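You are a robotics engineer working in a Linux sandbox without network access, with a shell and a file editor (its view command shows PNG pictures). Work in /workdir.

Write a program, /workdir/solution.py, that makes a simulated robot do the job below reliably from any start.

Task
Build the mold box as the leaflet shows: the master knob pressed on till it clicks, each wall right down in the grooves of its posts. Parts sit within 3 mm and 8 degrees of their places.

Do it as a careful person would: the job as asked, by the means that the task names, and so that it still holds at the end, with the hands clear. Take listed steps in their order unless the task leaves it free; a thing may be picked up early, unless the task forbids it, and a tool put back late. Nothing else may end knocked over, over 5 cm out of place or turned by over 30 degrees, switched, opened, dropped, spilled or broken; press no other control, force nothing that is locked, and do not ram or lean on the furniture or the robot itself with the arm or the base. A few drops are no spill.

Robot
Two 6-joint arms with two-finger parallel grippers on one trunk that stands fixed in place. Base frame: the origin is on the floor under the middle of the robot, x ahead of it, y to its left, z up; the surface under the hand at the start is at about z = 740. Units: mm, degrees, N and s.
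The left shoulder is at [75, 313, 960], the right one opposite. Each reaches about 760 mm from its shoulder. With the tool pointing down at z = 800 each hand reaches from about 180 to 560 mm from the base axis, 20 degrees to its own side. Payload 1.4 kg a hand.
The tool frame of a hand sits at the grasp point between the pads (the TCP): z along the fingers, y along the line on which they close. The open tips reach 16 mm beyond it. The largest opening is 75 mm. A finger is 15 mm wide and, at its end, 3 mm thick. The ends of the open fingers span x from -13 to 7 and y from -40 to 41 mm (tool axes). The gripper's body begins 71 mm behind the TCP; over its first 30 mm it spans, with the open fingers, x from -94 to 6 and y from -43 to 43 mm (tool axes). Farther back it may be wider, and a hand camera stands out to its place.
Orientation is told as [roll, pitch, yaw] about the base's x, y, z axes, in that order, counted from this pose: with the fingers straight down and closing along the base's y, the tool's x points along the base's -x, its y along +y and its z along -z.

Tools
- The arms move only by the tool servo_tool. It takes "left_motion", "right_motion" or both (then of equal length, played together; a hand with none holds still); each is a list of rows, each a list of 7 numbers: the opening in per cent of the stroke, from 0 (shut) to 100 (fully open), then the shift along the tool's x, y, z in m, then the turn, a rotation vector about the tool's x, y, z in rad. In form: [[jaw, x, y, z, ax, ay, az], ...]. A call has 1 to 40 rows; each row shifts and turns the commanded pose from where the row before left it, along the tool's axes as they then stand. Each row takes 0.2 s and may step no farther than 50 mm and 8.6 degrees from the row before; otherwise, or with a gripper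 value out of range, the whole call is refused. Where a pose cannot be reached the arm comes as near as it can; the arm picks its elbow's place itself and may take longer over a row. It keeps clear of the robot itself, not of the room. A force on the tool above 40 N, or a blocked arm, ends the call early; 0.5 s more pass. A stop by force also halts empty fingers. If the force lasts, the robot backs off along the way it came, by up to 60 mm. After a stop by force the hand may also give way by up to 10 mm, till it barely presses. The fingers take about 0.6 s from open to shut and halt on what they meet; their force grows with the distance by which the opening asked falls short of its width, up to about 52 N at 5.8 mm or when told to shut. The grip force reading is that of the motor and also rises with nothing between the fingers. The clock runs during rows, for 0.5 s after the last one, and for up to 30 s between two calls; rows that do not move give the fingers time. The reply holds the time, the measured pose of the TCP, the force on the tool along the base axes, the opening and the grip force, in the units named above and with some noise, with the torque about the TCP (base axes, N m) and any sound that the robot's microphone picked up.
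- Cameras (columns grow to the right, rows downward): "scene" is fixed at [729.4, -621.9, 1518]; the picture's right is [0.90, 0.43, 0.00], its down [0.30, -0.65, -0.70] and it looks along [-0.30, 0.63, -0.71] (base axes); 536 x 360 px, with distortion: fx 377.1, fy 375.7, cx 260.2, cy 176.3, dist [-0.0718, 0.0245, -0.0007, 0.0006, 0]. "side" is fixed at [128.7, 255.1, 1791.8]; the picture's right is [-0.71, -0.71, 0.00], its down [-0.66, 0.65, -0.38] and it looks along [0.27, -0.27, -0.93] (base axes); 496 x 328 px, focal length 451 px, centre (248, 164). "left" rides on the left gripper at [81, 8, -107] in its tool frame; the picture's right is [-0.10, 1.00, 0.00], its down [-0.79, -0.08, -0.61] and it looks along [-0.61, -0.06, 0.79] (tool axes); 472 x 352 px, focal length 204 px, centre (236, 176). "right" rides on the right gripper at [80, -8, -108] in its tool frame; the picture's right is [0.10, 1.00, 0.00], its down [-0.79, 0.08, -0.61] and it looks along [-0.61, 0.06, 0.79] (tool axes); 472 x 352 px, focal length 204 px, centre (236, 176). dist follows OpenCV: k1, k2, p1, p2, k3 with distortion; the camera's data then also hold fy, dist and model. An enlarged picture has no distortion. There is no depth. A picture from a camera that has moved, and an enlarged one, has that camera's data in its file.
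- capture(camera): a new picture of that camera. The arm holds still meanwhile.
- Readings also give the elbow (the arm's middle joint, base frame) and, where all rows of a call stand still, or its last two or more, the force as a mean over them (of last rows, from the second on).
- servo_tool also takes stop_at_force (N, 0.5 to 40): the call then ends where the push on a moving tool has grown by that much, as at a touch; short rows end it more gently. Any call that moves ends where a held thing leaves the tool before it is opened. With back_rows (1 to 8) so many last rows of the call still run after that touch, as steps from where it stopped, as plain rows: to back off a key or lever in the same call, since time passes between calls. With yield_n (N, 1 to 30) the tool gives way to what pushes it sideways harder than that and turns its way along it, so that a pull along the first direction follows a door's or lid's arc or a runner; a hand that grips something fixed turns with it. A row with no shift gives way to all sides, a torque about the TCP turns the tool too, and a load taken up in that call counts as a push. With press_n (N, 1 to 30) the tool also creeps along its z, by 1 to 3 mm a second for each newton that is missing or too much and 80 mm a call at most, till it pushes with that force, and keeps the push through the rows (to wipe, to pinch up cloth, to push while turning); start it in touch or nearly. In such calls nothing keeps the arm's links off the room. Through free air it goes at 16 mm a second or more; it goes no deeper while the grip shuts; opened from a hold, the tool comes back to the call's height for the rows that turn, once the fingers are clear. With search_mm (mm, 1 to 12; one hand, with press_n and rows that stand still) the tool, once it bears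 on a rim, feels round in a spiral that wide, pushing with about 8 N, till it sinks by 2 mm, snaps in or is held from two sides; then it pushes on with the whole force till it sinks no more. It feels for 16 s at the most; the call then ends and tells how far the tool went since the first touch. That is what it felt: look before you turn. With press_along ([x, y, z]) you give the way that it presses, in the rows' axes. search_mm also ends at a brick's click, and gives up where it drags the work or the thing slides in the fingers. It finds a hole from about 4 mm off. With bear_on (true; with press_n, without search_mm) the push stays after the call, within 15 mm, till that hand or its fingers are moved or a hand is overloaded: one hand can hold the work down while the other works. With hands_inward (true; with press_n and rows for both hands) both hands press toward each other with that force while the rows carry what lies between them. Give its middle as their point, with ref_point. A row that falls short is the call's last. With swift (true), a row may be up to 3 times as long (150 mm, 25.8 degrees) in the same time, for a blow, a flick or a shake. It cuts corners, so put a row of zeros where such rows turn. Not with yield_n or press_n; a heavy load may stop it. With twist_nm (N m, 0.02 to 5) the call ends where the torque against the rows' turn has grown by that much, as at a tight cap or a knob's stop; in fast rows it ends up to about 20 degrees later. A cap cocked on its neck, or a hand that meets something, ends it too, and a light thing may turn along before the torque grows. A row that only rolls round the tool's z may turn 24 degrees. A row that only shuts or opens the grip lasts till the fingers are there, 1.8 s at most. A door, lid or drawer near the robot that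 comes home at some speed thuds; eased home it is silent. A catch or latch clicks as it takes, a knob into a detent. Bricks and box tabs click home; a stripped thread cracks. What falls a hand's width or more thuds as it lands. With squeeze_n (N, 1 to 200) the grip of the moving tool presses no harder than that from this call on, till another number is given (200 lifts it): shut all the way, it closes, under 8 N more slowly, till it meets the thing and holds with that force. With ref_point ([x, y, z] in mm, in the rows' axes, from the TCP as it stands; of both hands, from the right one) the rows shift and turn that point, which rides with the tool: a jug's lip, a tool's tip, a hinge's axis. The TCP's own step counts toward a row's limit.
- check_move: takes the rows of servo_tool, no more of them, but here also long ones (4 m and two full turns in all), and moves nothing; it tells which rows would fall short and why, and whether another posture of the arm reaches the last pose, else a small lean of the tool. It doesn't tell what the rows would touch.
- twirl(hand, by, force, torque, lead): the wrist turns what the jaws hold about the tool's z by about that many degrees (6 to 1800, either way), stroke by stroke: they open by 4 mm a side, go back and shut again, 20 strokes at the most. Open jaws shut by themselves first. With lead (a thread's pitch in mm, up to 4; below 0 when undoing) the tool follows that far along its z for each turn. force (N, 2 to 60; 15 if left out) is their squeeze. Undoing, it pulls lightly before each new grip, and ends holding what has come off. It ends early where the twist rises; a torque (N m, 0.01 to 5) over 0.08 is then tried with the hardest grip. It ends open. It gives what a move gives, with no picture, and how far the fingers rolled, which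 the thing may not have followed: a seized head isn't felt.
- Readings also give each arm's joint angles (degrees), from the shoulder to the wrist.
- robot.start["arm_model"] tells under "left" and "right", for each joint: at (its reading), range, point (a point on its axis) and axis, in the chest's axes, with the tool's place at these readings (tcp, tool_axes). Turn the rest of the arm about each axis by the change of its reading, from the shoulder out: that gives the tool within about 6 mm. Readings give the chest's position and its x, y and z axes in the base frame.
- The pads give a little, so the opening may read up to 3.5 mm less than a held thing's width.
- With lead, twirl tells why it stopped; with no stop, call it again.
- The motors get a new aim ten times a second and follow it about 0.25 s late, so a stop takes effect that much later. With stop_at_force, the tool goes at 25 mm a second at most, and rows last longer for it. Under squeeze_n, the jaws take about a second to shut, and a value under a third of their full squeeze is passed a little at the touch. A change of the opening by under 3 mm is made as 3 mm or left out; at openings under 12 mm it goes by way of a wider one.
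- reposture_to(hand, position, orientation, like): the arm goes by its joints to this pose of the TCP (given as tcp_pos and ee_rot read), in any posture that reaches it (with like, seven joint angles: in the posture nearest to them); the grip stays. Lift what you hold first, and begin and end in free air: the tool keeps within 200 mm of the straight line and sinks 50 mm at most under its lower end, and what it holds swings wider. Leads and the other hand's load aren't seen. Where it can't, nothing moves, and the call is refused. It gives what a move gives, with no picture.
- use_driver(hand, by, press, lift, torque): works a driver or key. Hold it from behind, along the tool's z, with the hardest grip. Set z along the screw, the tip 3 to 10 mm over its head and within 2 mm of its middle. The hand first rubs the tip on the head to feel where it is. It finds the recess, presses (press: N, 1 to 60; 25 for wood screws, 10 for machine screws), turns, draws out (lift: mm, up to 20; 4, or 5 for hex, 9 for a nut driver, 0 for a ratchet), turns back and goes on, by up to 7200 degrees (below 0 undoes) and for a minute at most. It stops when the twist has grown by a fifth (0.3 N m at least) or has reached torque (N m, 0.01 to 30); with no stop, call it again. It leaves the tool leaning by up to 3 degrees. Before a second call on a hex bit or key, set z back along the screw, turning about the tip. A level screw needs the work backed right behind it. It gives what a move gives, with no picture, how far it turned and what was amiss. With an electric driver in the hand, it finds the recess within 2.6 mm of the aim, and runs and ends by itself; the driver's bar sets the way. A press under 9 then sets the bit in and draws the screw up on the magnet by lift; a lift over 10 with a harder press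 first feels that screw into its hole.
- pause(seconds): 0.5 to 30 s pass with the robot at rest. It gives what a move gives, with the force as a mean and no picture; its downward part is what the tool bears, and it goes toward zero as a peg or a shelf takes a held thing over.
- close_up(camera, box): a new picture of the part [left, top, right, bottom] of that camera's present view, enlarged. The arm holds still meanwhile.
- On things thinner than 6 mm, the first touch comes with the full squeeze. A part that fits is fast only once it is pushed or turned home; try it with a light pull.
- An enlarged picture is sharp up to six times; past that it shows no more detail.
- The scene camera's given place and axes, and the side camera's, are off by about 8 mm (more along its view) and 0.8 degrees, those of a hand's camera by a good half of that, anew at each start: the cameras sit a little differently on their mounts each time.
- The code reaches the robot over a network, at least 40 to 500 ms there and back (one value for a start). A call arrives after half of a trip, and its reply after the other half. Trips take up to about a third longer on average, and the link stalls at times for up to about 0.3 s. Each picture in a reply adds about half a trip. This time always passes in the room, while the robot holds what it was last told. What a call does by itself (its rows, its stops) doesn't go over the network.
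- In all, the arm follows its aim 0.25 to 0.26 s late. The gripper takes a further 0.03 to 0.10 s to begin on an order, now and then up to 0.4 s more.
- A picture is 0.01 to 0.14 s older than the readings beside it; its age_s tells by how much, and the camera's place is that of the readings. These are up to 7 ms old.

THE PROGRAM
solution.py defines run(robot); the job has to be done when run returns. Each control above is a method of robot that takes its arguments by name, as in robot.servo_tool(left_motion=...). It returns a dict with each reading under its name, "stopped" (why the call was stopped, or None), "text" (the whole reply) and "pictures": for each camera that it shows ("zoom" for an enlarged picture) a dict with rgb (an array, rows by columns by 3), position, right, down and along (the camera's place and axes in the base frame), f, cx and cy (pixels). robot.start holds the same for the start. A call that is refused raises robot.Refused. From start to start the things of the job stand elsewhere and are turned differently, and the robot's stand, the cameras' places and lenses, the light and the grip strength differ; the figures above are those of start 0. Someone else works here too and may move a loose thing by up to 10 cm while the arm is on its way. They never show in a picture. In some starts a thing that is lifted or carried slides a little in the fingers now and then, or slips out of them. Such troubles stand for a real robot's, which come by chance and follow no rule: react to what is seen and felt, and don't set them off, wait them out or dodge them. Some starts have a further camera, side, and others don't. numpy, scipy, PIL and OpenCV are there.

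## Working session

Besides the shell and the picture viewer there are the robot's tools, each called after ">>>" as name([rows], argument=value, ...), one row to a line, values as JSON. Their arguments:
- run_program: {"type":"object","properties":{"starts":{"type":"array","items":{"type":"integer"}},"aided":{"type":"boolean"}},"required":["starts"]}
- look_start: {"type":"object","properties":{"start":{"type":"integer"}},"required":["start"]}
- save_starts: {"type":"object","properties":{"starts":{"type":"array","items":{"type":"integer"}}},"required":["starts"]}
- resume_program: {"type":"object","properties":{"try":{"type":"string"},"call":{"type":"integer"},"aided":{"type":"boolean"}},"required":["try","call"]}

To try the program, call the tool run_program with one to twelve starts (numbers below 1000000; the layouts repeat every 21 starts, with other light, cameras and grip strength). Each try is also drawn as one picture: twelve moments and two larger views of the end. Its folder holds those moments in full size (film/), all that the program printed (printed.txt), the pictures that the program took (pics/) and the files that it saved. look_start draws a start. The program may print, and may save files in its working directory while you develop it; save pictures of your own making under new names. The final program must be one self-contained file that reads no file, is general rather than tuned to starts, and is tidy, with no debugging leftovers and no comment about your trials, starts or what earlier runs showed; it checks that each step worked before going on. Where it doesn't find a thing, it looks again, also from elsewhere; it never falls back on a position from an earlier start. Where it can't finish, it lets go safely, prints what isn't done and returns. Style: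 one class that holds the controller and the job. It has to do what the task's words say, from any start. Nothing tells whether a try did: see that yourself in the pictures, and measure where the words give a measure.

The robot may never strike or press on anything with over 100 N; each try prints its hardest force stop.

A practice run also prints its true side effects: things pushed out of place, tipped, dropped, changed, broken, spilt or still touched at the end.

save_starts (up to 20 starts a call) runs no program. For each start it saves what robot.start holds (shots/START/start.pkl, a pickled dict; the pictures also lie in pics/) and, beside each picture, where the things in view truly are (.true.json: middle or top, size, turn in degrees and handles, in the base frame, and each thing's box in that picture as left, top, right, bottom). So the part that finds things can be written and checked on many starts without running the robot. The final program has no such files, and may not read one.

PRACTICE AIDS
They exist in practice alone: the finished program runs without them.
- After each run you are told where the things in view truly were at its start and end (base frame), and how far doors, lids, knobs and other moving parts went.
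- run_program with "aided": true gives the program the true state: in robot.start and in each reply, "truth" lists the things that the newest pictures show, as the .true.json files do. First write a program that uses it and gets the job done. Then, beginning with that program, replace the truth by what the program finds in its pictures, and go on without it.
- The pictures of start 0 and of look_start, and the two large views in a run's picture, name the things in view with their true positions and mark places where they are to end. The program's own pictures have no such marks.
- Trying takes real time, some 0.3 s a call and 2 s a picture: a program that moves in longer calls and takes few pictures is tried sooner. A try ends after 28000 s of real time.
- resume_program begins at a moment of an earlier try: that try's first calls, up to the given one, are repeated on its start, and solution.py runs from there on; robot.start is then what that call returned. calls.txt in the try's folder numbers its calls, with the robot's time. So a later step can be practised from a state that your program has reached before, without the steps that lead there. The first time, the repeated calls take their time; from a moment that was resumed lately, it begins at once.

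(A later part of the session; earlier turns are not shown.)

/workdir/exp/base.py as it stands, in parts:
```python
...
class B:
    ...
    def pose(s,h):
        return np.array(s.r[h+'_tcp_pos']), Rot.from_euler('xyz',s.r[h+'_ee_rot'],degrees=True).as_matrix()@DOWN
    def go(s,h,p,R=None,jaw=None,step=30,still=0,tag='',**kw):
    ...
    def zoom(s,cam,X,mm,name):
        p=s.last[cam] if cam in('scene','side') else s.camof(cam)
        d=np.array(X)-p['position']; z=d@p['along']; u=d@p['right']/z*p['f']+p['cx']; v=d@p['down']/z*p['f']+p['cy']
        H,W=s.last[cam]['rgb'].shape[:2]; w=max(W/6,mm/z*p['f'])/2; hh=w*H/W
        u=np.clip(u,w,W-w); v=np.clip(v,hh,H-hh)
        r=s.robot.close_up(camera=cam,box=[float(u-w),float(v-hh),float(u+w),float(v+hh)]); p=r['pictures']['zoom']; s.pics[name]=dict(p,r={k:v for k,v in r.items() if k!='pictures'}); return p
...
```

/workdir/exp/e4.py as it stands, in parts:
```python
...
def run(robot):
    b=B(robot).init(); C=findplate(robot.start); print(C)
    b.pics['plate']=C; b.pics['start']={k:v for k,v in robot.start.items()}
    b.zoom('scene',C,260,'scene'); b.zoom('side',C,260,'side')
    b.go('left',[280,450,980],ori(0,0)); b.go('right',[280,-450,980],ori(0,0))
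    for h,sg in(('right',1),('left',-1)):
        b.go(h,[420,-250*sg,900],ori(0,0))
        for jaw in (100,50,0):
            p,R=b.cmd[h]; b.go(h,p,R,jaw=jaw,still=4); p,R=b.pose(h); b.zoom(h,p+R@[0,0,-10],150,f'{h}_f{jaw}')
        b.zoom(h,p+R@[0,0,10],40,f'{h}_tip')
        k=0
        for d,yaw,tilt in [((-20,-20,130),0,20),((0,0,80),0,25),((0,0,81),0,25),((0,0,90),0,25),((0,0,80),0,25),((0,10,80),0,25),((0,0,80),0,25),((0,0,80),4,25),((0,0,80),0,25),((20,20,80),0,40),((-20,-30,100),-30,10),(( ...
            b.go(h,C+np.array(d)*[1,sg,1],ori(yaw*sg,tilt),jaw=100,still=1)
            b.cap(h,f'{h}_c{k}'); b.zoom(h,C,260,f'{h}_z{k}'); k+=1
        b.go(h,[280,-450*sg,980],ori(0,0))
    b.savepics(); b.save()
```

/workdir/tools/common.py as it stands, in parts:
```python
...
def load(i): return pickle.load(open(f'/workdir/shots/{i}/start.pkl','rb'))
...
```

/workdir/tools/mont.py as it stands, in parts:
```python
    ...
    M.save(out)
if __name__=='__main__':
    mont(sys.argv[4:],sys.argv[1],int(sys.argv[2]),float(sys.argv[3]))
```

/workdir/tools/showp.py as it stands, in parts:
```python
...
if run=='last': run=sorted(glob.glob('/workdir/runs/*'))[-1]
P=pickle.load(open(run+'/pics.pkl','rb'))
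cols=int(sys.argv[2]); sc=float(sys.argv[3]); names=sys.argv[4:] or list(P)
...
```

View /workdir/tmp/a.png

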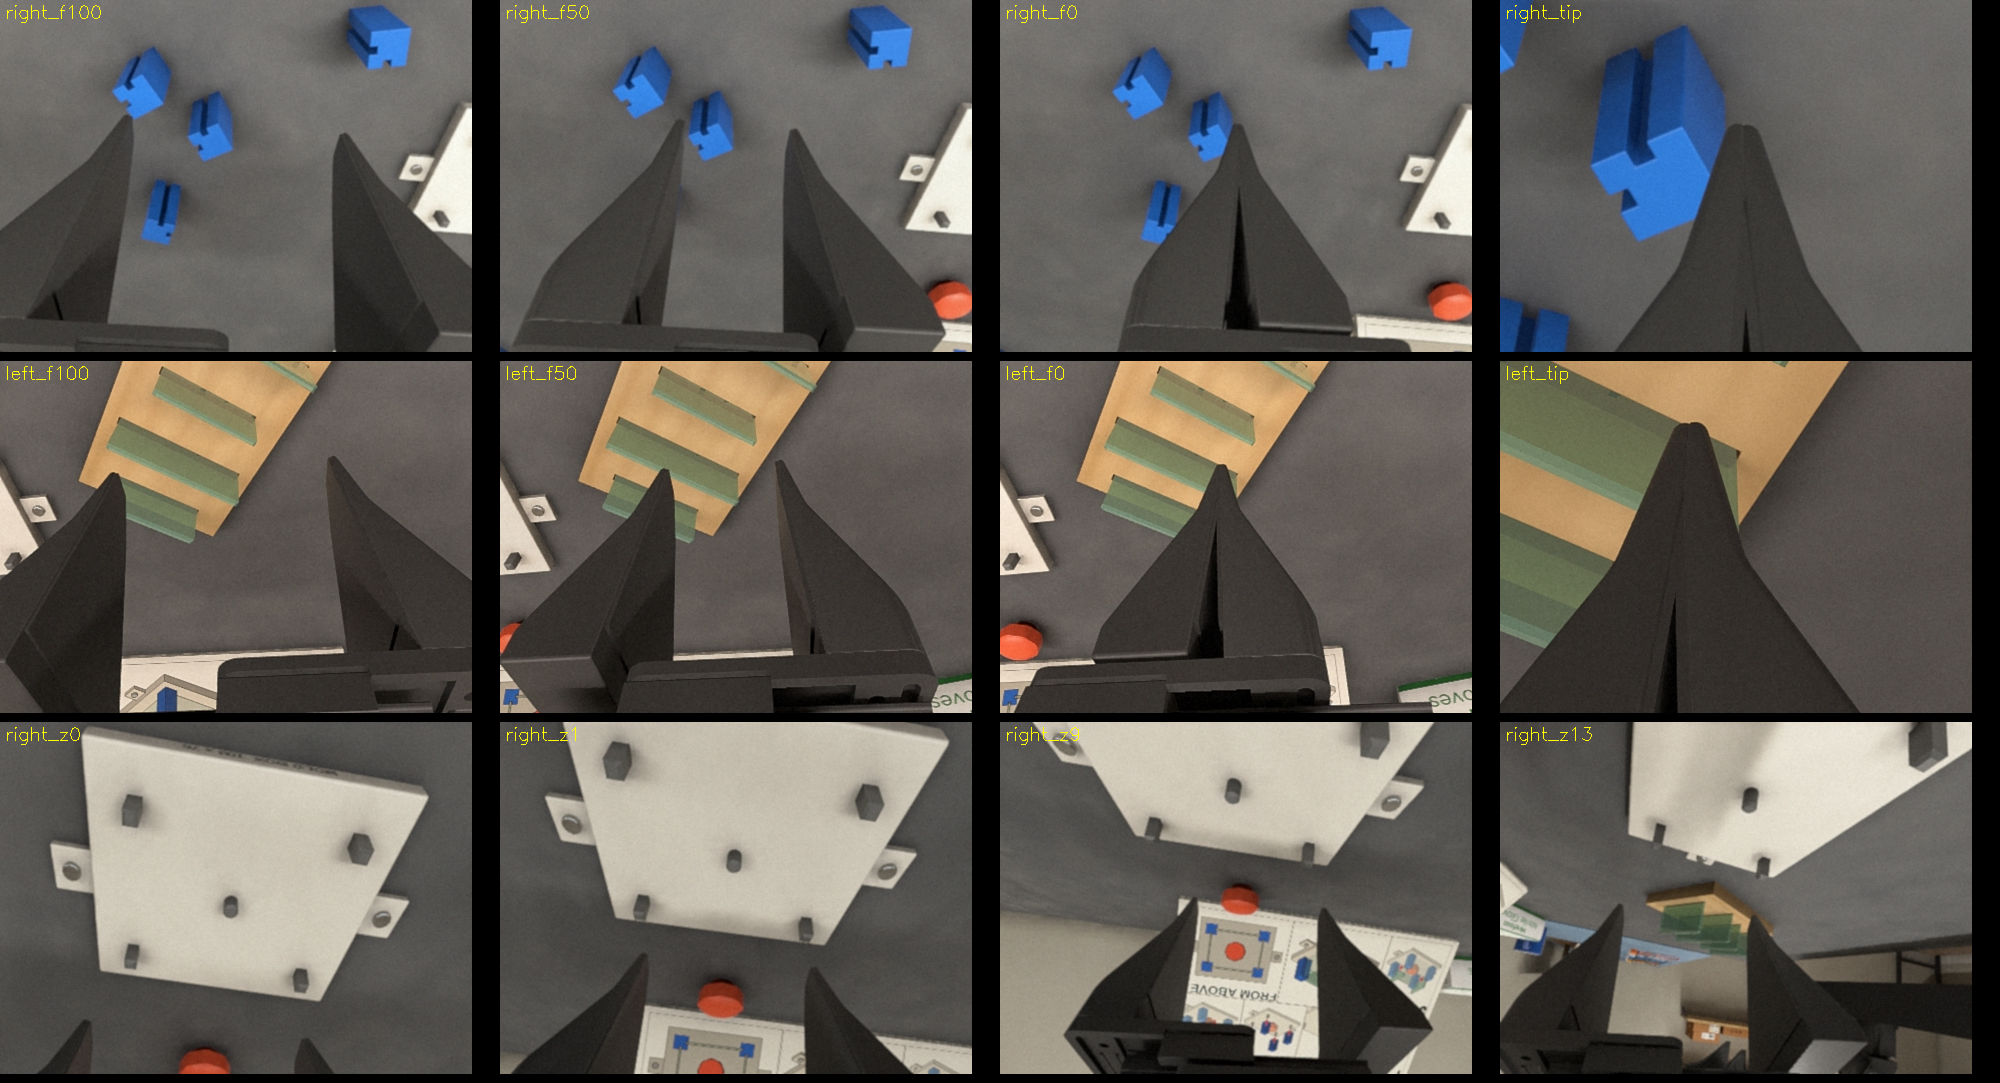

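```bash
cd /workdir; mkdir -p src; cat > src/a_geom.py <<'EOF'
from collections import namedtuple
from itertools import permutations, product
from types import SimpleNamespace

import cv2
import numpy as np
from scipy.spatial import ConvexHull
from scipy.spatial.transform import Rotation

# ---------------------------------------------------------------------------
# Rigid motions. A pose is a 4 x 4 matrix; lengths are in mm.
# ---------------------------------------------------------------------------

UP = np.array([0.0, 0.0, 1.0])
TOOL_DOWN = np.diag([-1.0, 1.0, -1.0])


def rotation(vector):
    return cv2.Rodrigues(np.asarray(vector, float))[0]


def rotation_vector(matrix):
    return Rotation.from_matrix(matrix).as_rotvec()


def pose_of(position=(0, 0, 0), matrix=None):
    pose = np.eye(4)
    pose[:3, 3] = position
    if matrix is not None:
        pose[:3, :3] = matrix
    return pose


def upright(position, yaw=0.0):
    return pose_of(position, rotation(UP * np.radians(yaw)))


def inverse(pose):
    return pose_of(-pose[:3, :3].T @ pose[:3, 3], pose[:3, :3].T)


def apply(pose, points):
    return np.asarray(points, float) @ pose[:3, :3].T + pose[:3, 3]


def shifted(pose, shift):
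    return pose_of(pose[:3, 3] + shift, pose[:3, :3])


def nudged(pose, step):
    """The pose shifted by step[:3] and turned about its own origin by step[3:]."""
    return pose_of(pose[:3, 3] + step[:3], rotation(step[3:]) @ pose[:3, :3])


def difference(pose, origin):
    """The step that nudges origin into pose."""
    turn = rotation_vector(pose[:3, :3] @ origin[:3, :3].T)
    return np.r_[pose[:3, 3] - origin[:3, 3], turn]


def gap(pose, other):
    """How far two poses are apart, in mm and in degrees."""
    step = difference(pose, other)
    return np.linalg.norm(step[:3]), np.degrees(np.linalg.norm(step[3:]))


def yaw_of(pose):
    return np.degrees(np.arctan2(pose[1, 0], pose[0, 0]))


def lean_of(pose):
    return np.degrees(np.arccos(np.clip(pose[2, 2], -1, 1)))


def wrapped(angle, period=360.0):
    return (angle + period / 2) % period - period / 2


def tool_axes(yaw, tilt):
    """Fingers down, turned by yaw, and with their tips swung forward by tilt."""
    return rotation(UP * np.radians(yaw)) @ rotation([0, -np.radians(tilt), 0]) @ TOOL_DOWN


def spread(mm, degrees):
    """Standard deviations of a pose, each given as one number or as three."""
    return np.r_[np.broadcast_to(mm, 3), np.radians(np.broadcast_to(degrees, 3))].astype(float)


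# ---------------------------------------------------------------------------
# Shapes. An edge is its two ends and the normals of its two faces; a solid is
# a convex body given by its planes.
# ---------------------------------------------------------------------------

Shape = namedtuple("Shape", "edges solids")
PLANES = 14


def solid(points):
    planes = np.unique(np.round(ConvexHull(points).equations, 4), axis=0)
    return np.vstack([planes, np.tile([0, 0, 0, -1e3], (PLANES - len(planes), 1))])[None]


def rectangle(x0, x1, y0, y1):
    return np.array([[x0, y0], [x1, y0], [x1, y1], [x0, y1]], float)


def square(half):
    return rectangle(-half, half, -half, half)


def circle(radius, count):
    angles = (np.arange(count) + 0.5) * 2 * np.pi / count
    return radius * np.c_[np.cos(angles), np.sin(angles)]


def ring(outline, z):
    return np.c_[outline, np.full(len(outline), float(z))]


def loft_edges(rings):
    """The edges of a body skinned over rings that run anticlockwise, bottom first."""
    rings = np.array(rings)
    ahead = np.roll(rings, -1, axis=1)
    sides = np.cross(ahead[:-1] - rings[:-1], rings[1:] - rings[:-1])
    sides /= np.linalg.norm(sides, axis=2, keepdims=True)
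    cap = np.broadcast_to(UP, sides[:1].shape)
    faces = np.concatenate([-cap, sides, cap])
    level = np.stack([rings, ahead, faces[:-1], faces[1:]], axis=2)
    rising = np.stack([rings[:-1], rings[1:], sides, np.roll(sides, 1, axis=1)], axis=2)
    return np.concatenate([level.reshape(-1, 4, 3), rising.reshape(-1, 4, 3)])


def loft(*rings):
    return Shape(loft_edges(rings), solid(np.vstack(rings)))


def box(x0, x1, y0, y1, z0, z1):
    outline = rectangle(x0, x1, y0, y1)
    return loft(ring(outline, z0), ring(outline, z1))


def lathe(*profile):
    """A round body from (radius, z) pairs, bottom first."""
    edges = loft_edges([ring(circle(radius, 32), z) for radius, z in profile])
    core = [ring(circle(radius - 0.1, 12), z) for radius, z in (profile[0], profile[-1])]
    return Shape(edges, solid(np.vstack(core)))


def joined(shapes):
    shapes = list(shapes)
    return Shape(np.concatenate([np.zeros((0, 4, 3))] + [s.edges for s in shapes]),
                 np.concatenate([np.zeros((0, PLANES, 4))] + [s.solids for s in shapes]))


def placed(shape, pose):
    edges = shape.edges @ pose[:3, :3].T
    edges[:, :2] += pose[:3, 3]
    normals = shape.solids[..., :3] @ pose[:3, :3].T
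    offsets = shape.solids[..., 3] - normals @ pose[:3, 3]
    return Shape(edges, np.concatenate([normals, offsets[..., None]], axis=2))


def hidden(points, eye, solids):
    """Which of the points lie in or behind one of the solids, seen from eye."""
    covered = np.zeros(len(points), bool)
    for planes in solids:
        start = planes[:, :3] @ eye + planes[:, 3] + 0.05
        rate = (points - eye) @ planes[:, :3].T + 1e-12
        crossing = -start / rate
        enters = np.where(rate < 0, crossing, 0).max(axis=1)
        leaves = np.where(rate > 0, crossing, 1).min(axis=1)
        covered |= np.maximum(enters, 0) < np.minimum(leaves, 1)
    return covered


def clearances(points, solids):
    """For each point, a lower bound on its distance from each solid."""
    return (np.einsum("nj,skj->nsk", points, solids[..., :3]) + solids[..., 3]).max(axis=2)


NOTHING = joined([])
EOF
cat > src/c_vision.py <<'EOF'

# ---------------------------------------------------------------------------
# Pictures: projecting, and fitting a shape's edges to them.
# ---------------------------------------------------------------------------

View = namedtuple("View", "rgb tones pose f centre")
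Fit = namedtuple("Fit", "pose sigma support count")


def camera_pose(picture):
    axes = np.c_[picture["right"], picture["down"], picture["along"]]
    return pose_of(picture["position"], Rotation.from_matrix(axes).as_matrix())


def view_of(picture, pose):
    """An undistorted picture with the camera's pose; tones are smoothed roots of colour."""
    rgb, f = picture["rgb"], picture["f"]
    centre = np.array([picture["cx"], picture["cy"]]) - 0.5
    if "dist" in picture:
        lens = np.array([[f, 0, centre[0]], [0, picture.get("fy", f), centre[1]], [0, 0, 1]])
        ideal = np.array([[f, 0, centre[0]], [0, f, centre[1]], [0, 0, 1]])
        rgb = cv2.undistort(rgb, lens, np.array(picture["dist"], float), None, ideal)
    return View(rgb, cv2.GaussianBlur(rgb.astype(np.float32), (0, 0), 0.7), pose, f, centre)


def project(view, points):
    local = apply(inverse(view.pose), points)
    return view.f * local[..., :2] / np.maximum(local[..., 2:], 1e-3) + view.centre


def on_level(view, pixels, z):
    """Where the rays through the pixels meet the level z."""
    flat = (np.asarray(pixels, float) - view.centre) / view.f
    rays = np.concatenate([flat, np.ones_like(flat[..., :1])], axis=-1) @ view.pose[:3, :3].T
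    eye = view.pose[:3, 3]
    return eye + rays * (z - eye[2]) / np.minimum(rays[..., 2:], -1e-3)


def in_frame(view, pixels, border=0.0):
    size = np.array(view.rgb.shape[1::-1]) - 1
    return ((pixels >= border) & (pixels <= size - border)).all(axis=-1)


def sample(image, pixels):
    flat = pixels.reshape(len(pixels), -1, 2).astype(np.float32)
    values = cv2.remap(image, flat, None, cv2.INTER_LINEAR, borderMode=cv2.BORDER_REPLICATE)
    return values.reshape(pixels.shape[:-1] + image.shape[2:])


def edge_points(view, shape, screens, spacing=5.0):
    """Points on the visible creases and outlines of a shape.

    Returns the points, their pixels, the edges' normals in the picture (on an
    outline they point away from the shape) and which points are on an outline.
    """
    eye = view.pose[:3, 3]
    first, last, one, two = shape.edges.transpose(1, 0, 2)
    front_one, front_two = (np.sum(face * (eye - first), axis=1) > 0 for face in (one, two))
    outline = front_one != front_two
    crease = front_one & front_two & (np.sum(one * two, axis=1) < 0.5)
    ahead = np.minimum((first - eye) @ view.pose[:3, 2], (last - eye) @ view.pose[:3, 2]) > 15
    run = project(view, last) - project(view, first)
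    length = np.linalg.norm(run, axis=1)
    counts = np.clip(np.round(length / spacing), 1, 120).astype(int)
    counts *= (outline | crease) & ahead & (length > 1.5)
    edge = np.repeat(np.arange(len(counts)), counts)
    share = (np.arange(len(edge)) - (np.cumsum(counts) - counts)[edge] + 0.5) / counts[edge]
    points = first[edge] + share[:, None] * (last - first)[edge]
    pixels = project(view, points)
    keep = in_frame(view, pixels, 4)
    keep[keep] = ~hidden(points[keep], eye, np.concatenate([shape.solids, screens.solids]))
    edge, points, pixels = edge[keep], points[keep], pixels[keep]
    normals = run[edge][:, ::-1] * [1, -1] / length[edge, None]
    outward = project(view, points + 0.1 * (one + two)[edge]) - pixels
    normals *= np.where(np.sum(outward * normals, axis=1) < 0, -1, 1)[:, None]
    return points, pixels, normals, outline[edge]


def edge_offsets(view, pixels, normals, span):
    """For each pixel, how far along its normal the likeliest edge lies, and how clear it is."""
    steps = np.arange(-np.ceil(span) - 2, np.ceil(span) + 2.1, 0.5)
    tangents = normals[:, ::-1] * [1, -1]
    line = pixels[:, None] + steps[:, None] * normals[:, None]
    profile = sum(sample(view.tones, line + side * tangents[:, None])
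                  for side in (-2, -1, 0, 1, 2)) / 5
    slope = np.linalg.norm(profile[:, 2:] - profile[:, :-2], axis=2)
    before, here, after = slope[:, :-2], slope[:, 1:-1], slope[:, 2:]
    contrast = here / (profile[:, 2:-2].mean(axis=2) + 25)
    peak = (here >= before) & (here > after) & (contrast > 0.03)
    places = steps[2:-2]
    merit = peak * np.sqrt(np.minimum(contrast, 0.4)) * np.exp(-(places / span) ** 2)
    rows, best = np.arange(len(pixels)), merit.argmax(axis=1)
    a, b, c = before[rows, best], here[rows, best], after[rows, best]
    offsets = places[best] + 0.25 * (a - c) / np.minimum(a - 2 * b + c, -1e-6)
    clear = np.where(merit[rows, best] > 0, np.minimum(contrast[rows, best] / 0.1, 1), 0)
    return np.where(clear > 0, offsets, span), clear


def edge_rates(view, points, normals, origin):
    """How fast each edge point moves along its normal, in pixels, as its shape is nudged."""
    local = apply(inverse(view.pose), points)
    depth = local[:, 2:]
    along = -np.sum(normals * local[:, :2], axis=1, keepdims=True) / depth
    rates = (np.c_[normals, along] * view.f / depth) @ view.pose[:3, :3].T
    return np.c_[rates, np.cross(points - origin, rates)]


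def fit_shape(views, shape, pose, sigma, screens=NOTHING, spans=(8, 5, 3, 2, 1.5), prior=None):
    """The pose at which the shape's edges lie on those in the views.

    sigma tells how far the answer may lie from prior (the first pose, if none
    is given); screens are things that may stand in front of the shape.
    """
    prior = pose if prior is None else prior
    fit = Fit(pose, sigma, 0.0, 0)
    for span in spans:
        rates, offsets, clear = [], [], []
        for view in views:
            points, pixels, normals, _ = edge_points(view, placed(shape, pose), screens)
            if len(points):
                found = edge_offsets(view, pixels, normals, span)
                rates.append(edge_rates(view, points, normals, pose[:3, 3]))
                offsets.append(found[0])
                clear.append(found[1])
        if not rates:
            return Fit(pose, sigma, 0.0, 0)
        rates, offsets, clear = map(np.concatenate, (rates, offsets, clear))
        back, step = difference(prior, pose), np.zeros(6)
        for scale in span * np.array([1.0, 0.7, 0.5, 0.35, 0.3, 0.3]):
            misses = offsets - rates @ step
            weights = clear / (1 + (misses / scale) ** 2) ** 2 / max(1.0, span / 2) ** 2
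            information = (rates.T * weights) @ rates + np.diag(sigma ** -2.0)
            step = np.linalg.solve(information, rates.T @ (weights * offsets) + back / sigma ** 2)
        pose = nudged(pose, step)
        agree = (np.abs(offsets - rates @ step) < 1.0) & (clear > 0)
        fit = Fit(pose, np.sqrt(np.diag(np.linalg.inv(information))), agree.mean(), len(agree))
    return fit


def slide_to_match(view, shape, pose, tint, reach, screens=NOTHING):
    """The pose swung about the camera, by up to reach pixels, onto the outline of a tint.

    Returns it with the mean step in tint across the outline.
    """
    _, pixels, normals, outline = edge_points(view, placed(shape, pose), screens)
    if outline.sum() < 5:
        return pose, 0.0
    stride = max(1.0, reach / 20)
    every = max(1, outline.sum() // 120)
    pixels, normals = pixels[outline][::every], normals[outline][::every]
    soft = cv2.GaussianBlur(tint, (0, 0), stride)
    steps = np.arange(-reach, reach + 0.1, stride)
    shifts = np.stack(np.meshgrid(steps, steps), axis=-1).reshape(-1, 2)
    grid, across = pixels[:, None] + shifts, 1.5 * stride * normals[:, None]
    score = (sample(soft, grid - across) - sample(soft, grid + across)).mean(axis=0)
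    best = np.argmax(score * (1 - 0.25 * np.sum(shifts ** 2, axis=1) / reach ** 2))
    middle = pixels.mean(axis=0) - view.centre
    old, new = (np.r_[at, view.f] / np.linalg.norm(np.r_[at, view.f])
                for at in (middle, middle + shifts[best]))
    swing = pose_of(matrix=rotation(np.cross(old, new)))
    return view.pose @ swing @ inverse(view.pose) @ pose, score[best]
EOF
cat > tools/dev.py <<'EOF'
import sys,glob,pickle,json,os
sys.path.insert(0,'/workdir/tools')
def load_src(names):
    g={}
    for n in names: exec(compile(open(n).read(),n,'exec'),g)
    return g
globals().update({k:v for k,v in load_src(sorted(glob.glob('/workdir/src/[a-z]_*.py'))).items() if not k.startswith('__')})
np.set_printoptions(precision=2,suppress=True,linewidth=200)
def overlay(view,shape,screens=NOTHING,s=2,col=(0,255,0),im=None):
    if im is None: im=cv2.resize(view.rgb,None,fx=s,fy=s,interpolation=cv2.INTER_CUBIC)
    _,px,_,_=edge_points(view,shape,screens,spacing=3)
    for u in px: cv2.circle(im,tuple(int(round(v)) for v in (u+0.5)*s-0.5),1 if s>1.5 else 0,col,-1)
    return im
def sheet(ims,cols,out='/workdir/tmp/a.png',labels=None):
    H=max(i.shape[0] for i in ims);W=max(i.shape[1] for i in ims); o=[]
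    for k,i in enumerate(ims):
        c=np.zeros((H,W,3),np.uint8); c[:i.shape[0],:i.shape[1]]=i
        if labels: cv2.putText(c,str(labels[k]),(4,16),0,0.5,(255,255,0),1)
        o.append(c)
    while len(o)%cols: o.append(o[0]*0)
    cv2.imwrite(out,np.vstack([np.hstack(o[k:k+cols]) for k in range(0,len(o),cols)])[...,::-1])
def pics(run): return pickle.load(open(glob.glob(f'/workdir/runs/{run}')[0]+'/pics.pkl','rb'))
def V(p): return view_of(p,camera_pose(p))
def readpose(r,h): return pose_of(r[h+'_tcp_pos'],Rotation.from_euler('xyz',r[h+'_ee_rot'],degrees=True).as_matrix()@TOOL_DOWN)
EOF
cat > exp/m1.py <<'EOF'
import sys; sys.path.insert(0,'/workdir/tools')
from dev import *
from scipy.optimize import least_squares
def plate(hx=62,hy=74,t=10,px=38,py=50,pw=3.5,ph=13,pc=1.2,pz=2,cr=3.5,ch=10,cc=1,cz=1.5,tx=12,ty=22,tz=4):
    peg=loft(ring(square(pw),0),ring(square(pw),ph-pz),ring(square(pw-pc),ph))
    return joined([box(-hx,hx,-hy,hy,-t,0),box(-tx,tx,hy,hy+ty,-t,-t+tz),box(-tx,tx,-hy-ty,-hy,-t,-t+tz),lathe((cr,0),(cr,ch-cz),(cr-cc,ch))]+[placed(peg,pose_of((a*px,b*py,0))) for a in(1,-1) for b in(1,-1)])
def shapefit(maker,par,free,sets,rounds=(4,3,2,1.5,1.5)):
    # sets: list of [views,pose,screens]
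    par=dict(par)
    for span in rounds:
        A=[];b=[]
        S=maker(**par); dS=[maker(**{**par,k:par[k]+0.01}) for k in free]
        H=np.eye(len(free))*0.1; g=np.zeros(len(free))
        for st in sets:
            views,pose,scr=st
            f=fit_shape(views,S,pose,spread(50,20),scr,spans=(span,span)); st[1]=pose=f.pose
            J=[];K=[];r=[];w=[]
            for v in views:
                P=placed(S,pose); pts,px,n,_=edge_points(v,P,scr)
                if not len(pts): continue
                off,cl=edge_offsets(v,px,n,span)
                a,bb=P.edges[:,0],P.edges[:,1]; d=bb-a
                t=np.clip(np.einsum('nej,ej->ne',pts[:,None]-a,d)/(np.sum(d*d,1)+1e-12),0,1)
                e=np.linalg.norm(pts[:,None]-a-t[...,None]*d,axis=2).argmin(1); t=t[np.arange(len(e)),e][:,None]
                rt=edge_rates(v,pts,n,pose[:3,3])
                cols=[]
                for s2 in dS:
                    E=placed(s2,pose).edges[e]; cols.append(np.sum((E[:,0]+t*(E[:,1]-E[:,0])-pts)/0.01*rt[:,:3],1))
                J.append(rt);K.append(np.array(cols).T);r.append(off);w.append(cl/(1+(off/(span*.5))**2)**2)
            J,K,r,w=map(np.concatenate,(J,K,r,w))
            N=np.linalg.inv((J.T*w)@J+np.eye(6)*1e-3); JK=(J.T*w)@K
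            H+=(K.T*w)@K-JK.T@N@JK; g+=K.T@(w*r)-JK.T@N@(J.T@(w*r))
        d=np.linalg.solve(H,g)
        for k,x in zip(free,d): par[k]+=x
    print({k:(round(par[k],2),round(s,2)) for k,s in zip(free,np.sqrt(np.diag(np.linalg.inv(H))))})
    return par
def white(v):
    g=v.tones.min(axis=2); m=np.median(g[:150]); return np.clip((g/np.percentile(g,30)-1.2)/0.4,0,1).astype(np.float32)
if __name__=='__main__':
    import inspect
    par={k:v.default for k,v in inspect.signature(plate).parameters.items()}
    P=pics('007_start0'); sets=[];ims=[]
    for h in('right','left'):
      for k in (0,1,10,11,12,14,15,16):
        c=V(P[f'{h}_c{k}']); z=V(P[f'{h}_z{k}']); S=plate()
        pose,sc=slide_to_match(c,S,upright(P['plate']),white(c),35)
        f=fit_shape([c],S,pose,spread(30,10),spans=(10,8,5,3,2)); f=fit_shape([c,z],S,f.pose,spread(30,10))
        print(h,k,round(sc,2),round(f.support,2),f.pose[:3,3],np.degrees(rotation_vector(f.pose[:3,:3])))
        if f.support>0.3: sets.append([[c,z],f.pose,NOTHING])
    par=shapefit(plate,par,[k for k in par if k not in('px','py')],sets,rounds=(6,5,4,3,3,2,2,1.5))
    sheet([overlay(s[0][1],placed(plate(**par),s[1])) for s in sets[:4]],2)
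EOF
python3 exp/m1.py
```

```text
right 0 0.33 0.84 [515.18  49.77 755.66] [-0.31 -0.82 -0.72]
right 1 0.28 0.76 [513.45  50.98 755.31] [-0.16 -1.12 -0.89]
right 10 0.27 0.77 [514.91  51.36 755.09] [-0.23 -0.9  -0.92]
right 11 0.46 0.72 [520.06  50.94 754.23] [-0.07 -3.51 -1.44]
right 12 0.23 0.76 [527.69  48.7  756.64] [ 0.32 -1.35 -0.84]
right 14 0.43 0.8 [524.92  48.23 758.67] [-0.07 -1.43 -0.66]
right 15 0.32 0.82 [518.12  46.06 756.46] [ 0.22 -1.26 -1.15]
right 16 0.35 0.78 [521.88  43.29 757.23] [-0.26 -1.02 -1.24]
left 0 0.47 0.86 [520.96  48.55 747.75] [ 0.29 -1.37 -0.55]
left 1 0.4 0.78 [519.72  47.4  747.61] [ 0.5  -1.81 -0.4 ]
left 10 0.5 0.83 [518.46  48.39 747.19] [ 0.49 -1.09 -0.57]
left 11 0.42 0.82 [523.23  48.24 748.35] [-0.31 -1.42 -0.6 ]
left 12 0.32 0.76 [524.68  47.59 747.2 ] [-0.75 -1.31 -0.53]
left 14 0.49 0.81 [523.12  47.92 747.93] [-0.38 -1.26 -0.79]
left 15 0.44 0.84 [520.04  50.18 747.93] [-0.1  -1.44 -0.48]
left 16 0.35 0.83 [521.82  50.62 748.85] [ 0.13 -1.35 -0.42]
{'hx': (np.float64(59.42), np.float64(0.03)), 'hy': (np.float64(71.0), np.float64(0.04)), 't': (np.float64(10.15), np.float64(0.06)), 'pw': (np.float64(3.37), np.float64(0.02)), 'ph': (np.float64(12.09), np.float64(2.24)), 'pc': (np.float64(0.28), np.float64(3.16)), 'pz': (np.float64(-0.94), np.float64(2.24)), 'cr': (np.float64(3.74), np.float64(0.06)), 'ch': (np.float64(10.21), np.float64(2.2)), 'cc': (np.float64(0.86), np.float64(2.55)), 'cz': (np.float64(1.39), np.float64(2.95)), 'tx': (np.float64(11.43), np.float64(0.03)), 'ty': (np.float64(21.24), np.float64(0.04)), 'tz': (np.float64(3.67), np.float64(0.07))}
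```

View /workdir/tmp/a.png

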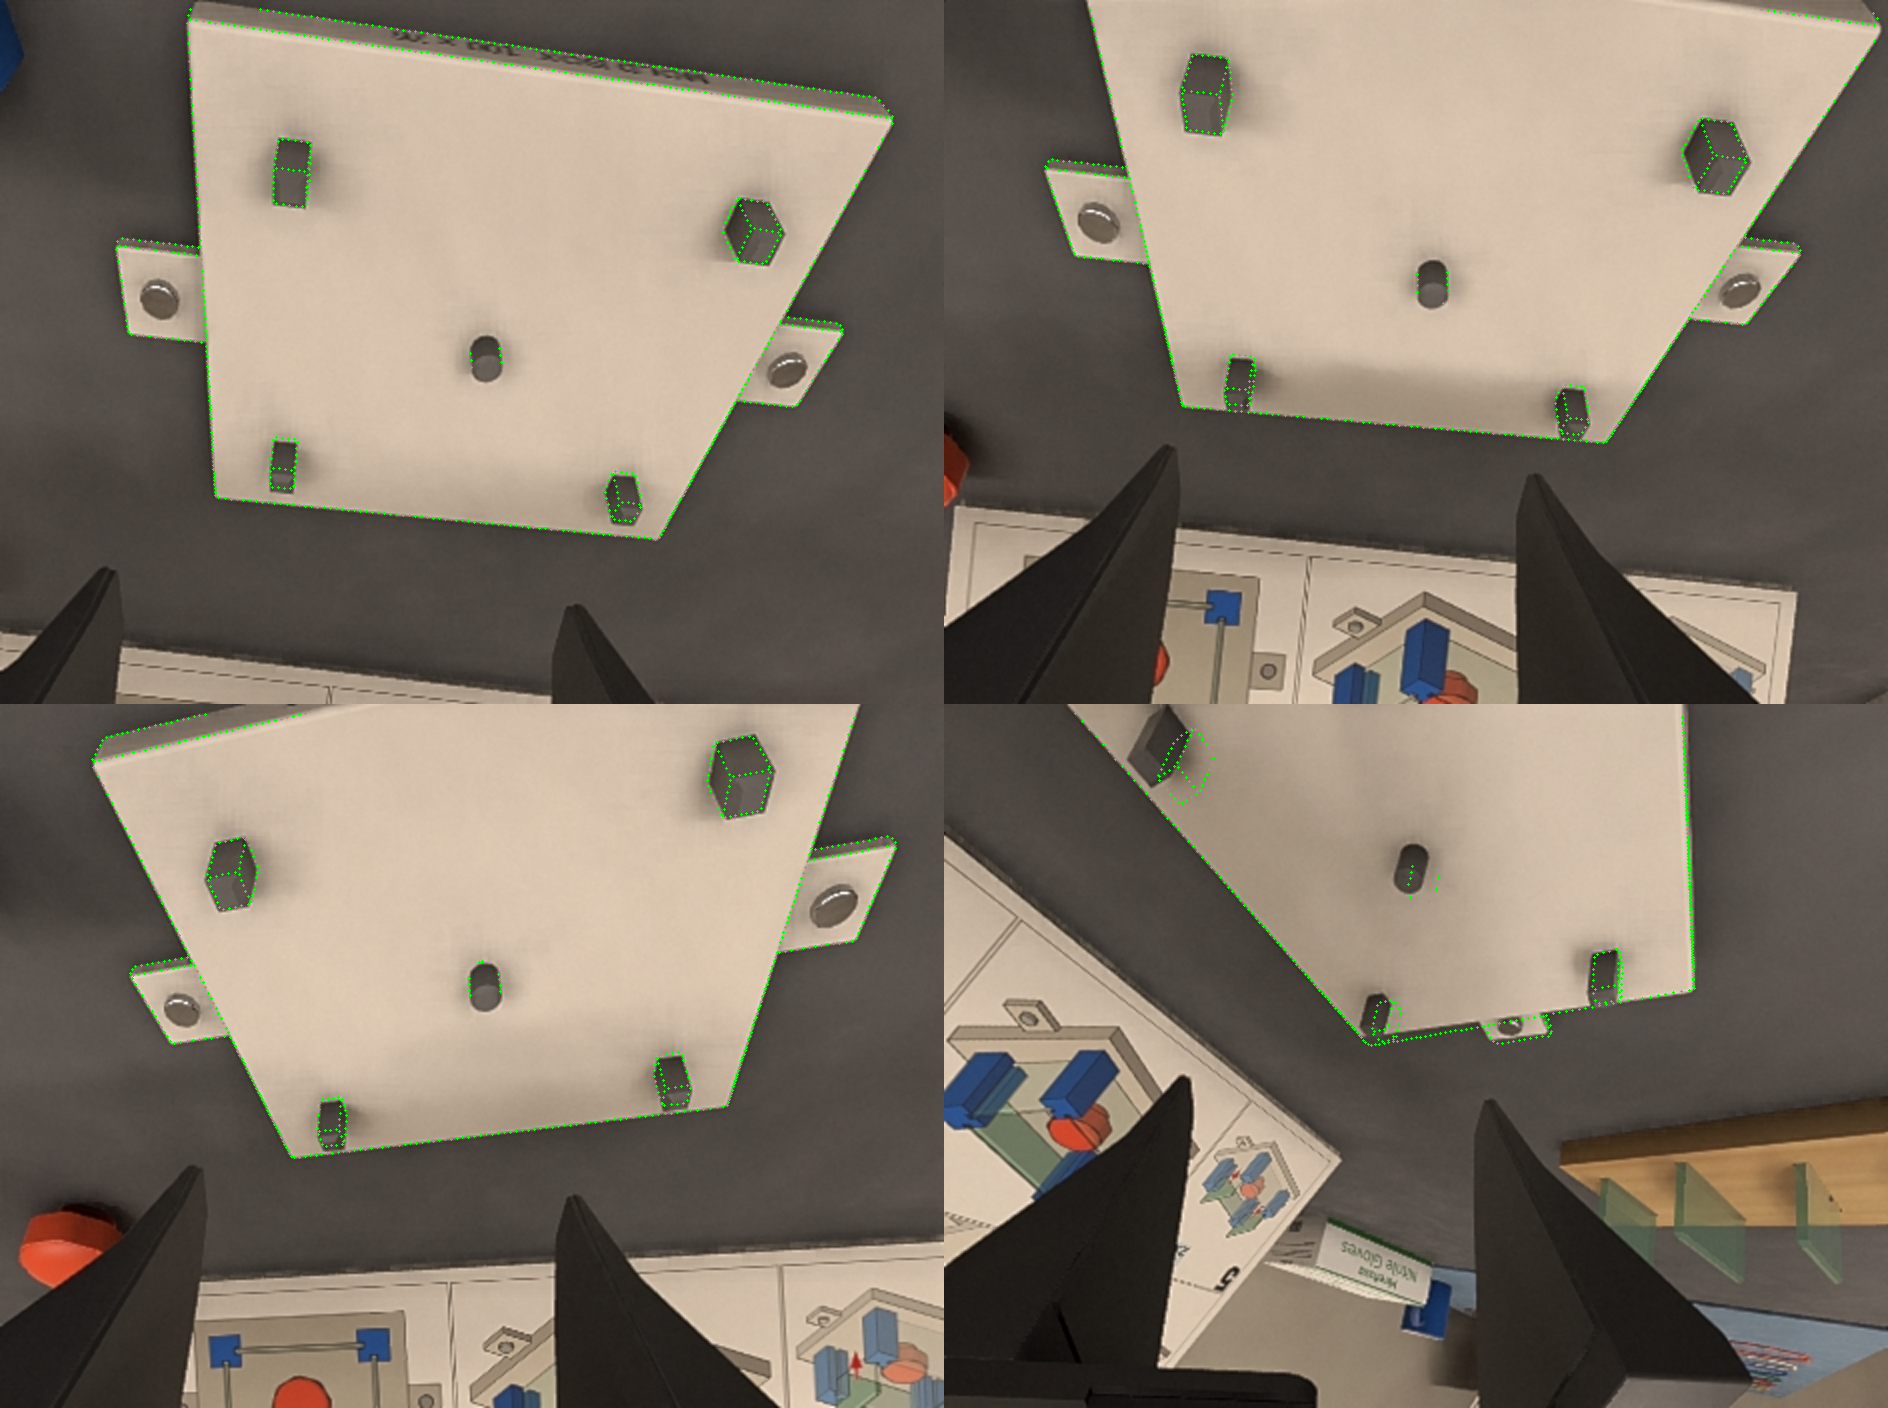

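```bash
cd /workdir; sed -i 's/(length > 1.5)/(length > 0.7)/' src/c_vision.py
sed -i 's/print({k:(round(par\[k\],2),round(s,2))/print({k:(round(float(par[k]),2),round(float(s),2))/; s/px=38,py=50,pw=3.5,ph=13,pc=1.2,pz=2,cr=3.5,ch=10,cc=1,cz=1.5/px=40,py=52,pw=3.5,ph=14,pc=1.2,pz=2,cr=4,ch=11,cc=1,cz=1.5/' exp/m1.py
cat > exp/m2.py <<'EOF'
import sys; sys.path.insert(0,'/workdir/exp')
from m1 import *
import inspect
par={k:v.default for k,v in inspect.signature(plate).parameters.items()}
P=pics('007_start0'); sets=[]
for h in('right','left'):
  for k in (0,1,10,12,14,15,16):
    c=V(P[f'{h}_c{k}']); z=V(P[f'{h}_z{k}']); S=plate()
    pose,sc=slide_to_match(c,S,upright(P['plate']),white(c),35)
    f=fit_shape([c],S,pose,spread(30,10),spans=(10,8,5,3,2)); f=fit_shape([c,z],S,f.pose,spread(30,10))
    if f.support>0.3: sets.append([[z],f.pose,NOTHING])
Q=pics('005_start0'); S=plate()
c=V(Q['c3']); pose,sc=slide_to_match(c,S,upright(P['plate']),white(c),35); f=fit_shape([c],S,pose,spread(30,10),spans=(10,8,5,3,2))
sets.append([[c,V(Q['c5']),V(Q['c6'])],f.pose,NOTHING])
par=shapefit(plate,par,[k for k in par if k not in('hy',)],sets,rounds=(4,3,3,2,2,1.5))
ims=[overlay(v,placed(plate(**par),sets[-1][1])) for v in sets[-1][0][1:]]
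def post(h=11,H=50,g=3,d=5):
    o=np.array([[-h,-h],[h,-h],[h,-g],[h-d,-g],[h-d,g],[h,g],[h,h],[g,h],[g,h-d],[-g,h-d],[-g,h],[-h,h]],float)
    sol=joined([box(-h,h-d,-h,h-d,0,H),box(-h,h,-h,-g,0,H),box(-h,-g,-h,h,0,H),box(g,h,g,h,0,H)]).solids
    return Shape(loft_edges([ring(o,0),ring(o,H)]),sol)
def blue(v):
    t=v.tones; return np.clip(((t[...,2]-t[...,0])/(t.sum(2)/3+20)-0.2)/0.4,0,1).astype(np.float32)
sets=[]
for n in ('a3','a5'):
    v=V(Q[n]); S=post()
    pose,sc=slide_to_match(v,S,upright([415,-132,740],91),blue(v),80)
    f=fit_shape([v],S,pose,spread(30,10),spans=(12,8,5,3,2)); print(n,sc,f.support,f.pose[:3,3],f.sigma[:3],np.degrees(f.sigma[3:]),np.degrees(difference(f.pose,upright([415,-132,740],91))[3:]))
    sets.append([[v],f.pose,NOTHING])
R=pics('007_start9'); v=V(R['right_tip'])
pp=shapefit(post,dict(h=11,H=50,g=3,d=5),['H','g','d'],sets,rounds=(5,4,3,2,2))
ims+=[overlay(s[0][0],placed(post(**pp),s[1])) for s in sets]
sheet(ims,2)
EOF
python3 exp/m2.py
```

```text
{'hx': (62.03, 0.03), 't': (10.62, 0.05), 'px': (40.09, 0.03), 'py': (52.16, 0.02), 'pw': (3.5, 0.01), 'ph': (14.5, 2.24), 'pc': (0.92, 3.16), 'pz': (-0.69, 2.24), 'cr': (3.69, 0.03), 'ch': (10.48, 0.86), 'cc': (0.77, 1.01), 'cz': (0.78, 0.86), 'tx': (11.95, 0.03), 'ty': (22.2, 0.05), 'tz': (3.78, 0.06)}
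a3 0.60075265 0.5970695970695971 [ 410.55 -134.11  741.86] [0.16 0.08 0.2 ] [0.1  0.13 0.23] [-0.64 -0.79 -1.04]
a5 0.47628987 0.631578947368421 [ 410.35 -134.83  742.23] [0.18 0.08 0.12] [0.09 0.16 0.29] [-0.55  0.09 -1.11]
{'H': (49.48, 0.17), 'g': (2.48, 0.02), 'd': (4.49, 0.07)}
```

View /workdir/tmp/a.png

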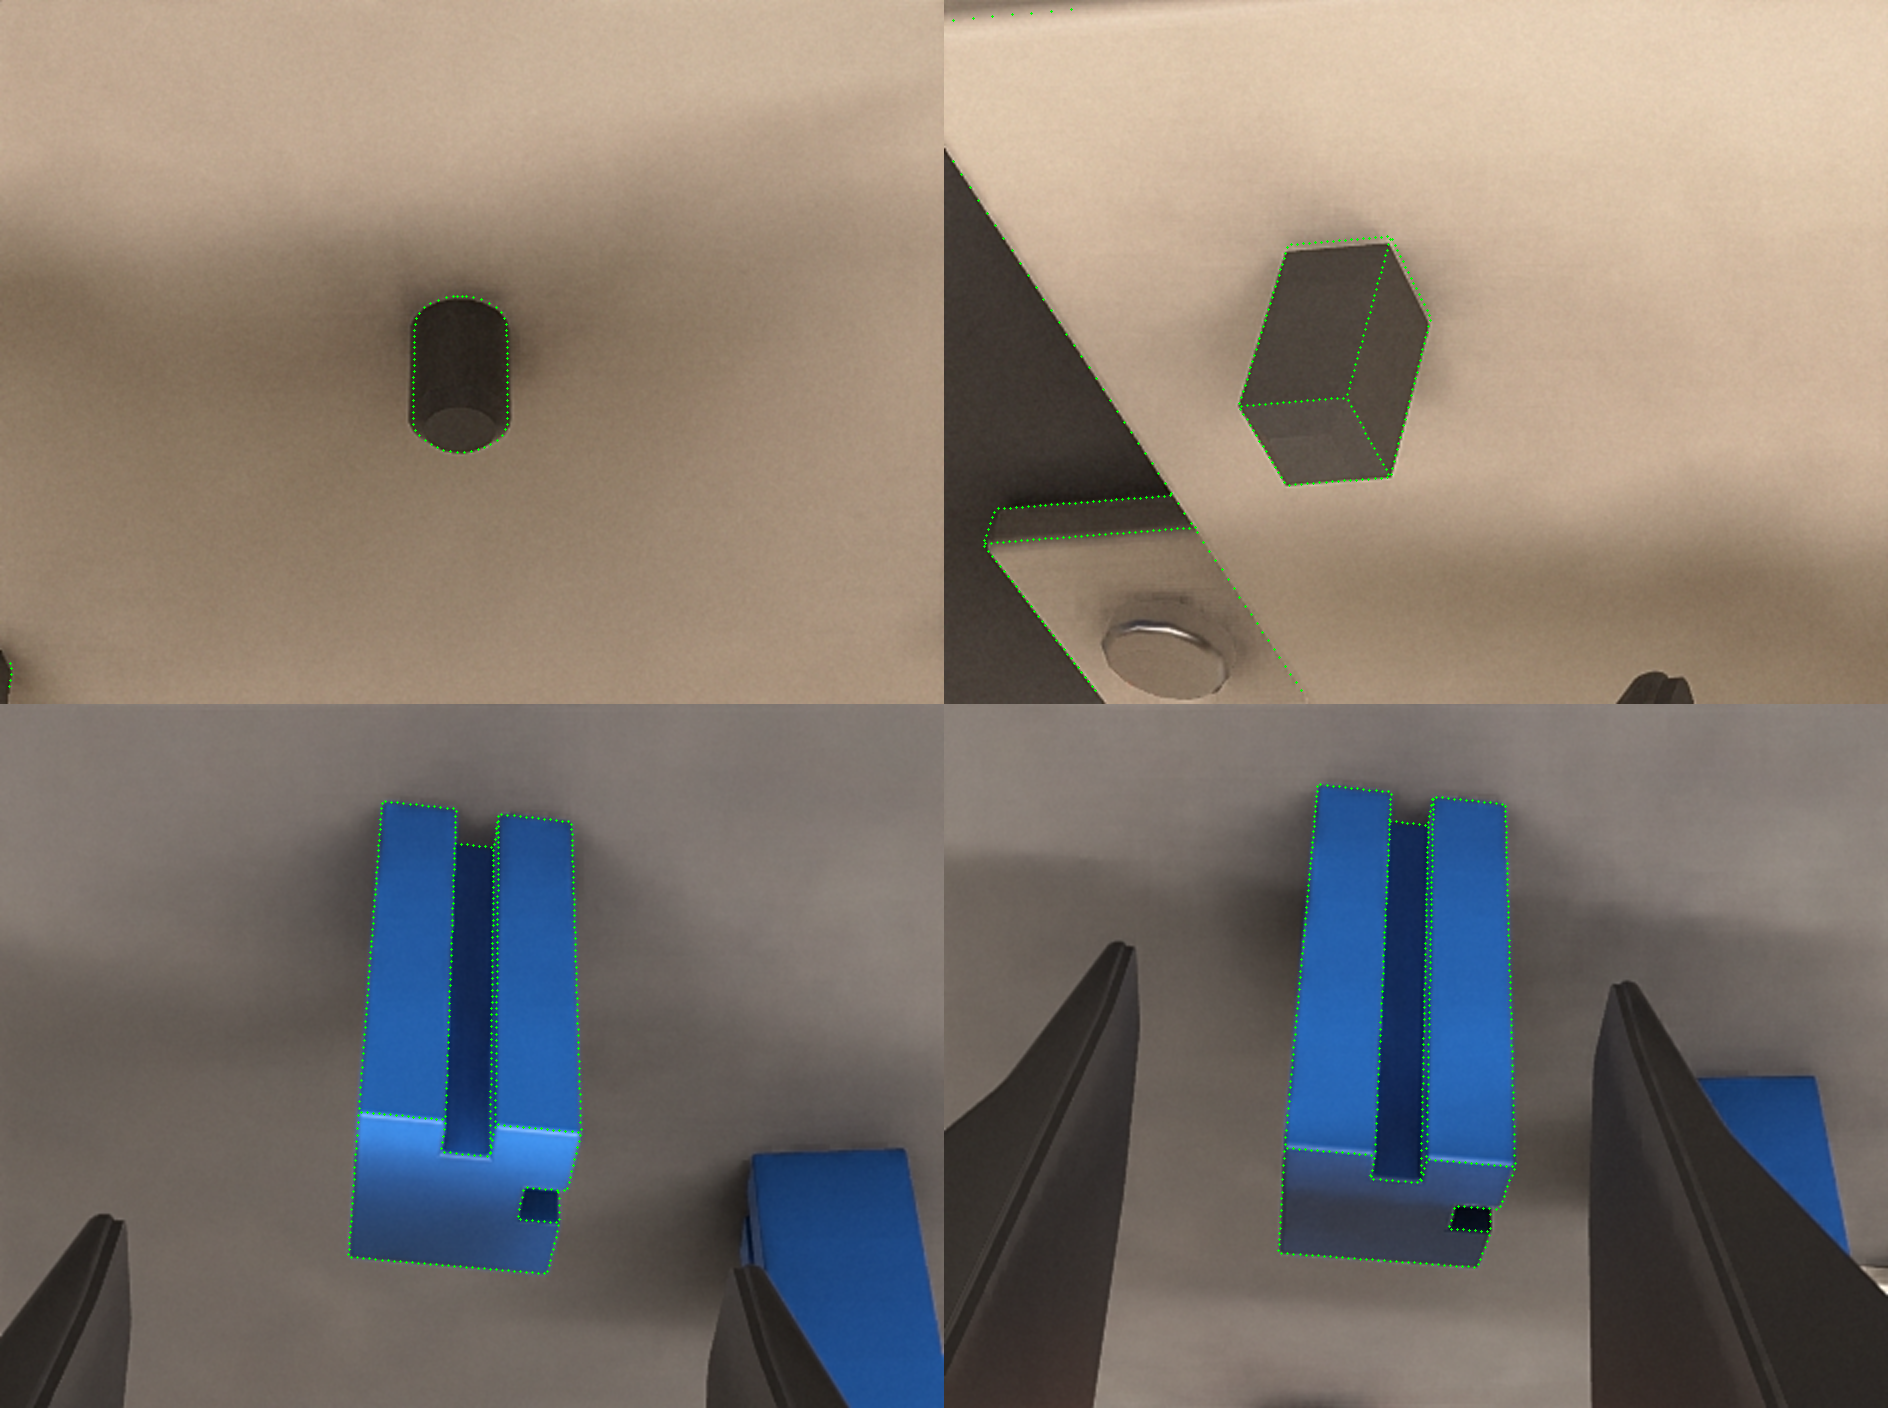

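```bash
cd /workdir; cat > exp/m3.py <<'EOF'
import sys; sys.path.insert(0,'/workdir/exp')
from m1 import *
from kin0 import Arm
S=plate(t=10.5,ph=16,pz=1.2,pc=1.2,cr=3.75,ch=10.5,tz=3.8)
out={}
for st in (0,4,9,14):
    P=pics(f'007_start{st}')
    for h in('right','left'):
        rows=[]; last=upright(P['plate'])
        for k in range(18):
            c=V(P[f'{h}_c{k}']); z=V(P[f'{h}_z{k}']); best=None
            for p0 in (last,upright(P['plate']),upright(P['plate']+[8,0,0]),upright(P['plate']+[-8,0,0]),upright(P['plate']+[0,8,0]),upright(P['plate']+[0,-8,0])):
                pose,sc=slide_to_match(c,S,p0,white(c),30)
                f=fit_shape([c],S,pose,spread(30,10),spans=(10,8,5,3,2)); f=fit_shape([c,z],S,f.pose,spread(30,10))
                if best is None or f.support>best.support: best=f
                if best.support>0.78: break
            if best.support>0.6: last=best.pose
            r=P[f'{h}_c{k}']['r']
            rows.append(dict(k=k,sup=best.support,cam=c.pose,plate=best.pose,q=r[h+'_joint angles'],tool=readpose(r,h)))
        out[st,h]=rows
        if st in(4,9):
          for r in rows: print(st,h,r['k'],round(r['sup'],2),r['plate'][:3,3],np.degrees(rotation_vector(r['plate'][:3,:3])),np.array(r['q'])[[0,1,3,4,5,6]])
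pickle.dump(out,open('/workdir/tmp/cal.pkl','wb'))
EOF
time python3 exp/m3.py
```

```text
Traceback (most recent call last):
  File "/workdir/exp/m3.py", line 19, in <module>
    rows.append(dict(k=k,sup=best.support,cam=c.pose,plate=best.pose,q=r[h+'_joint angles'],tool=readpose(r,h)))
                                                                       ~^^^^^^^^^^^^^^^^^^^
KeyError: 'right_joint angles'

real	0m0.414s
user	0m0.526s
sys	0m0.084s
```

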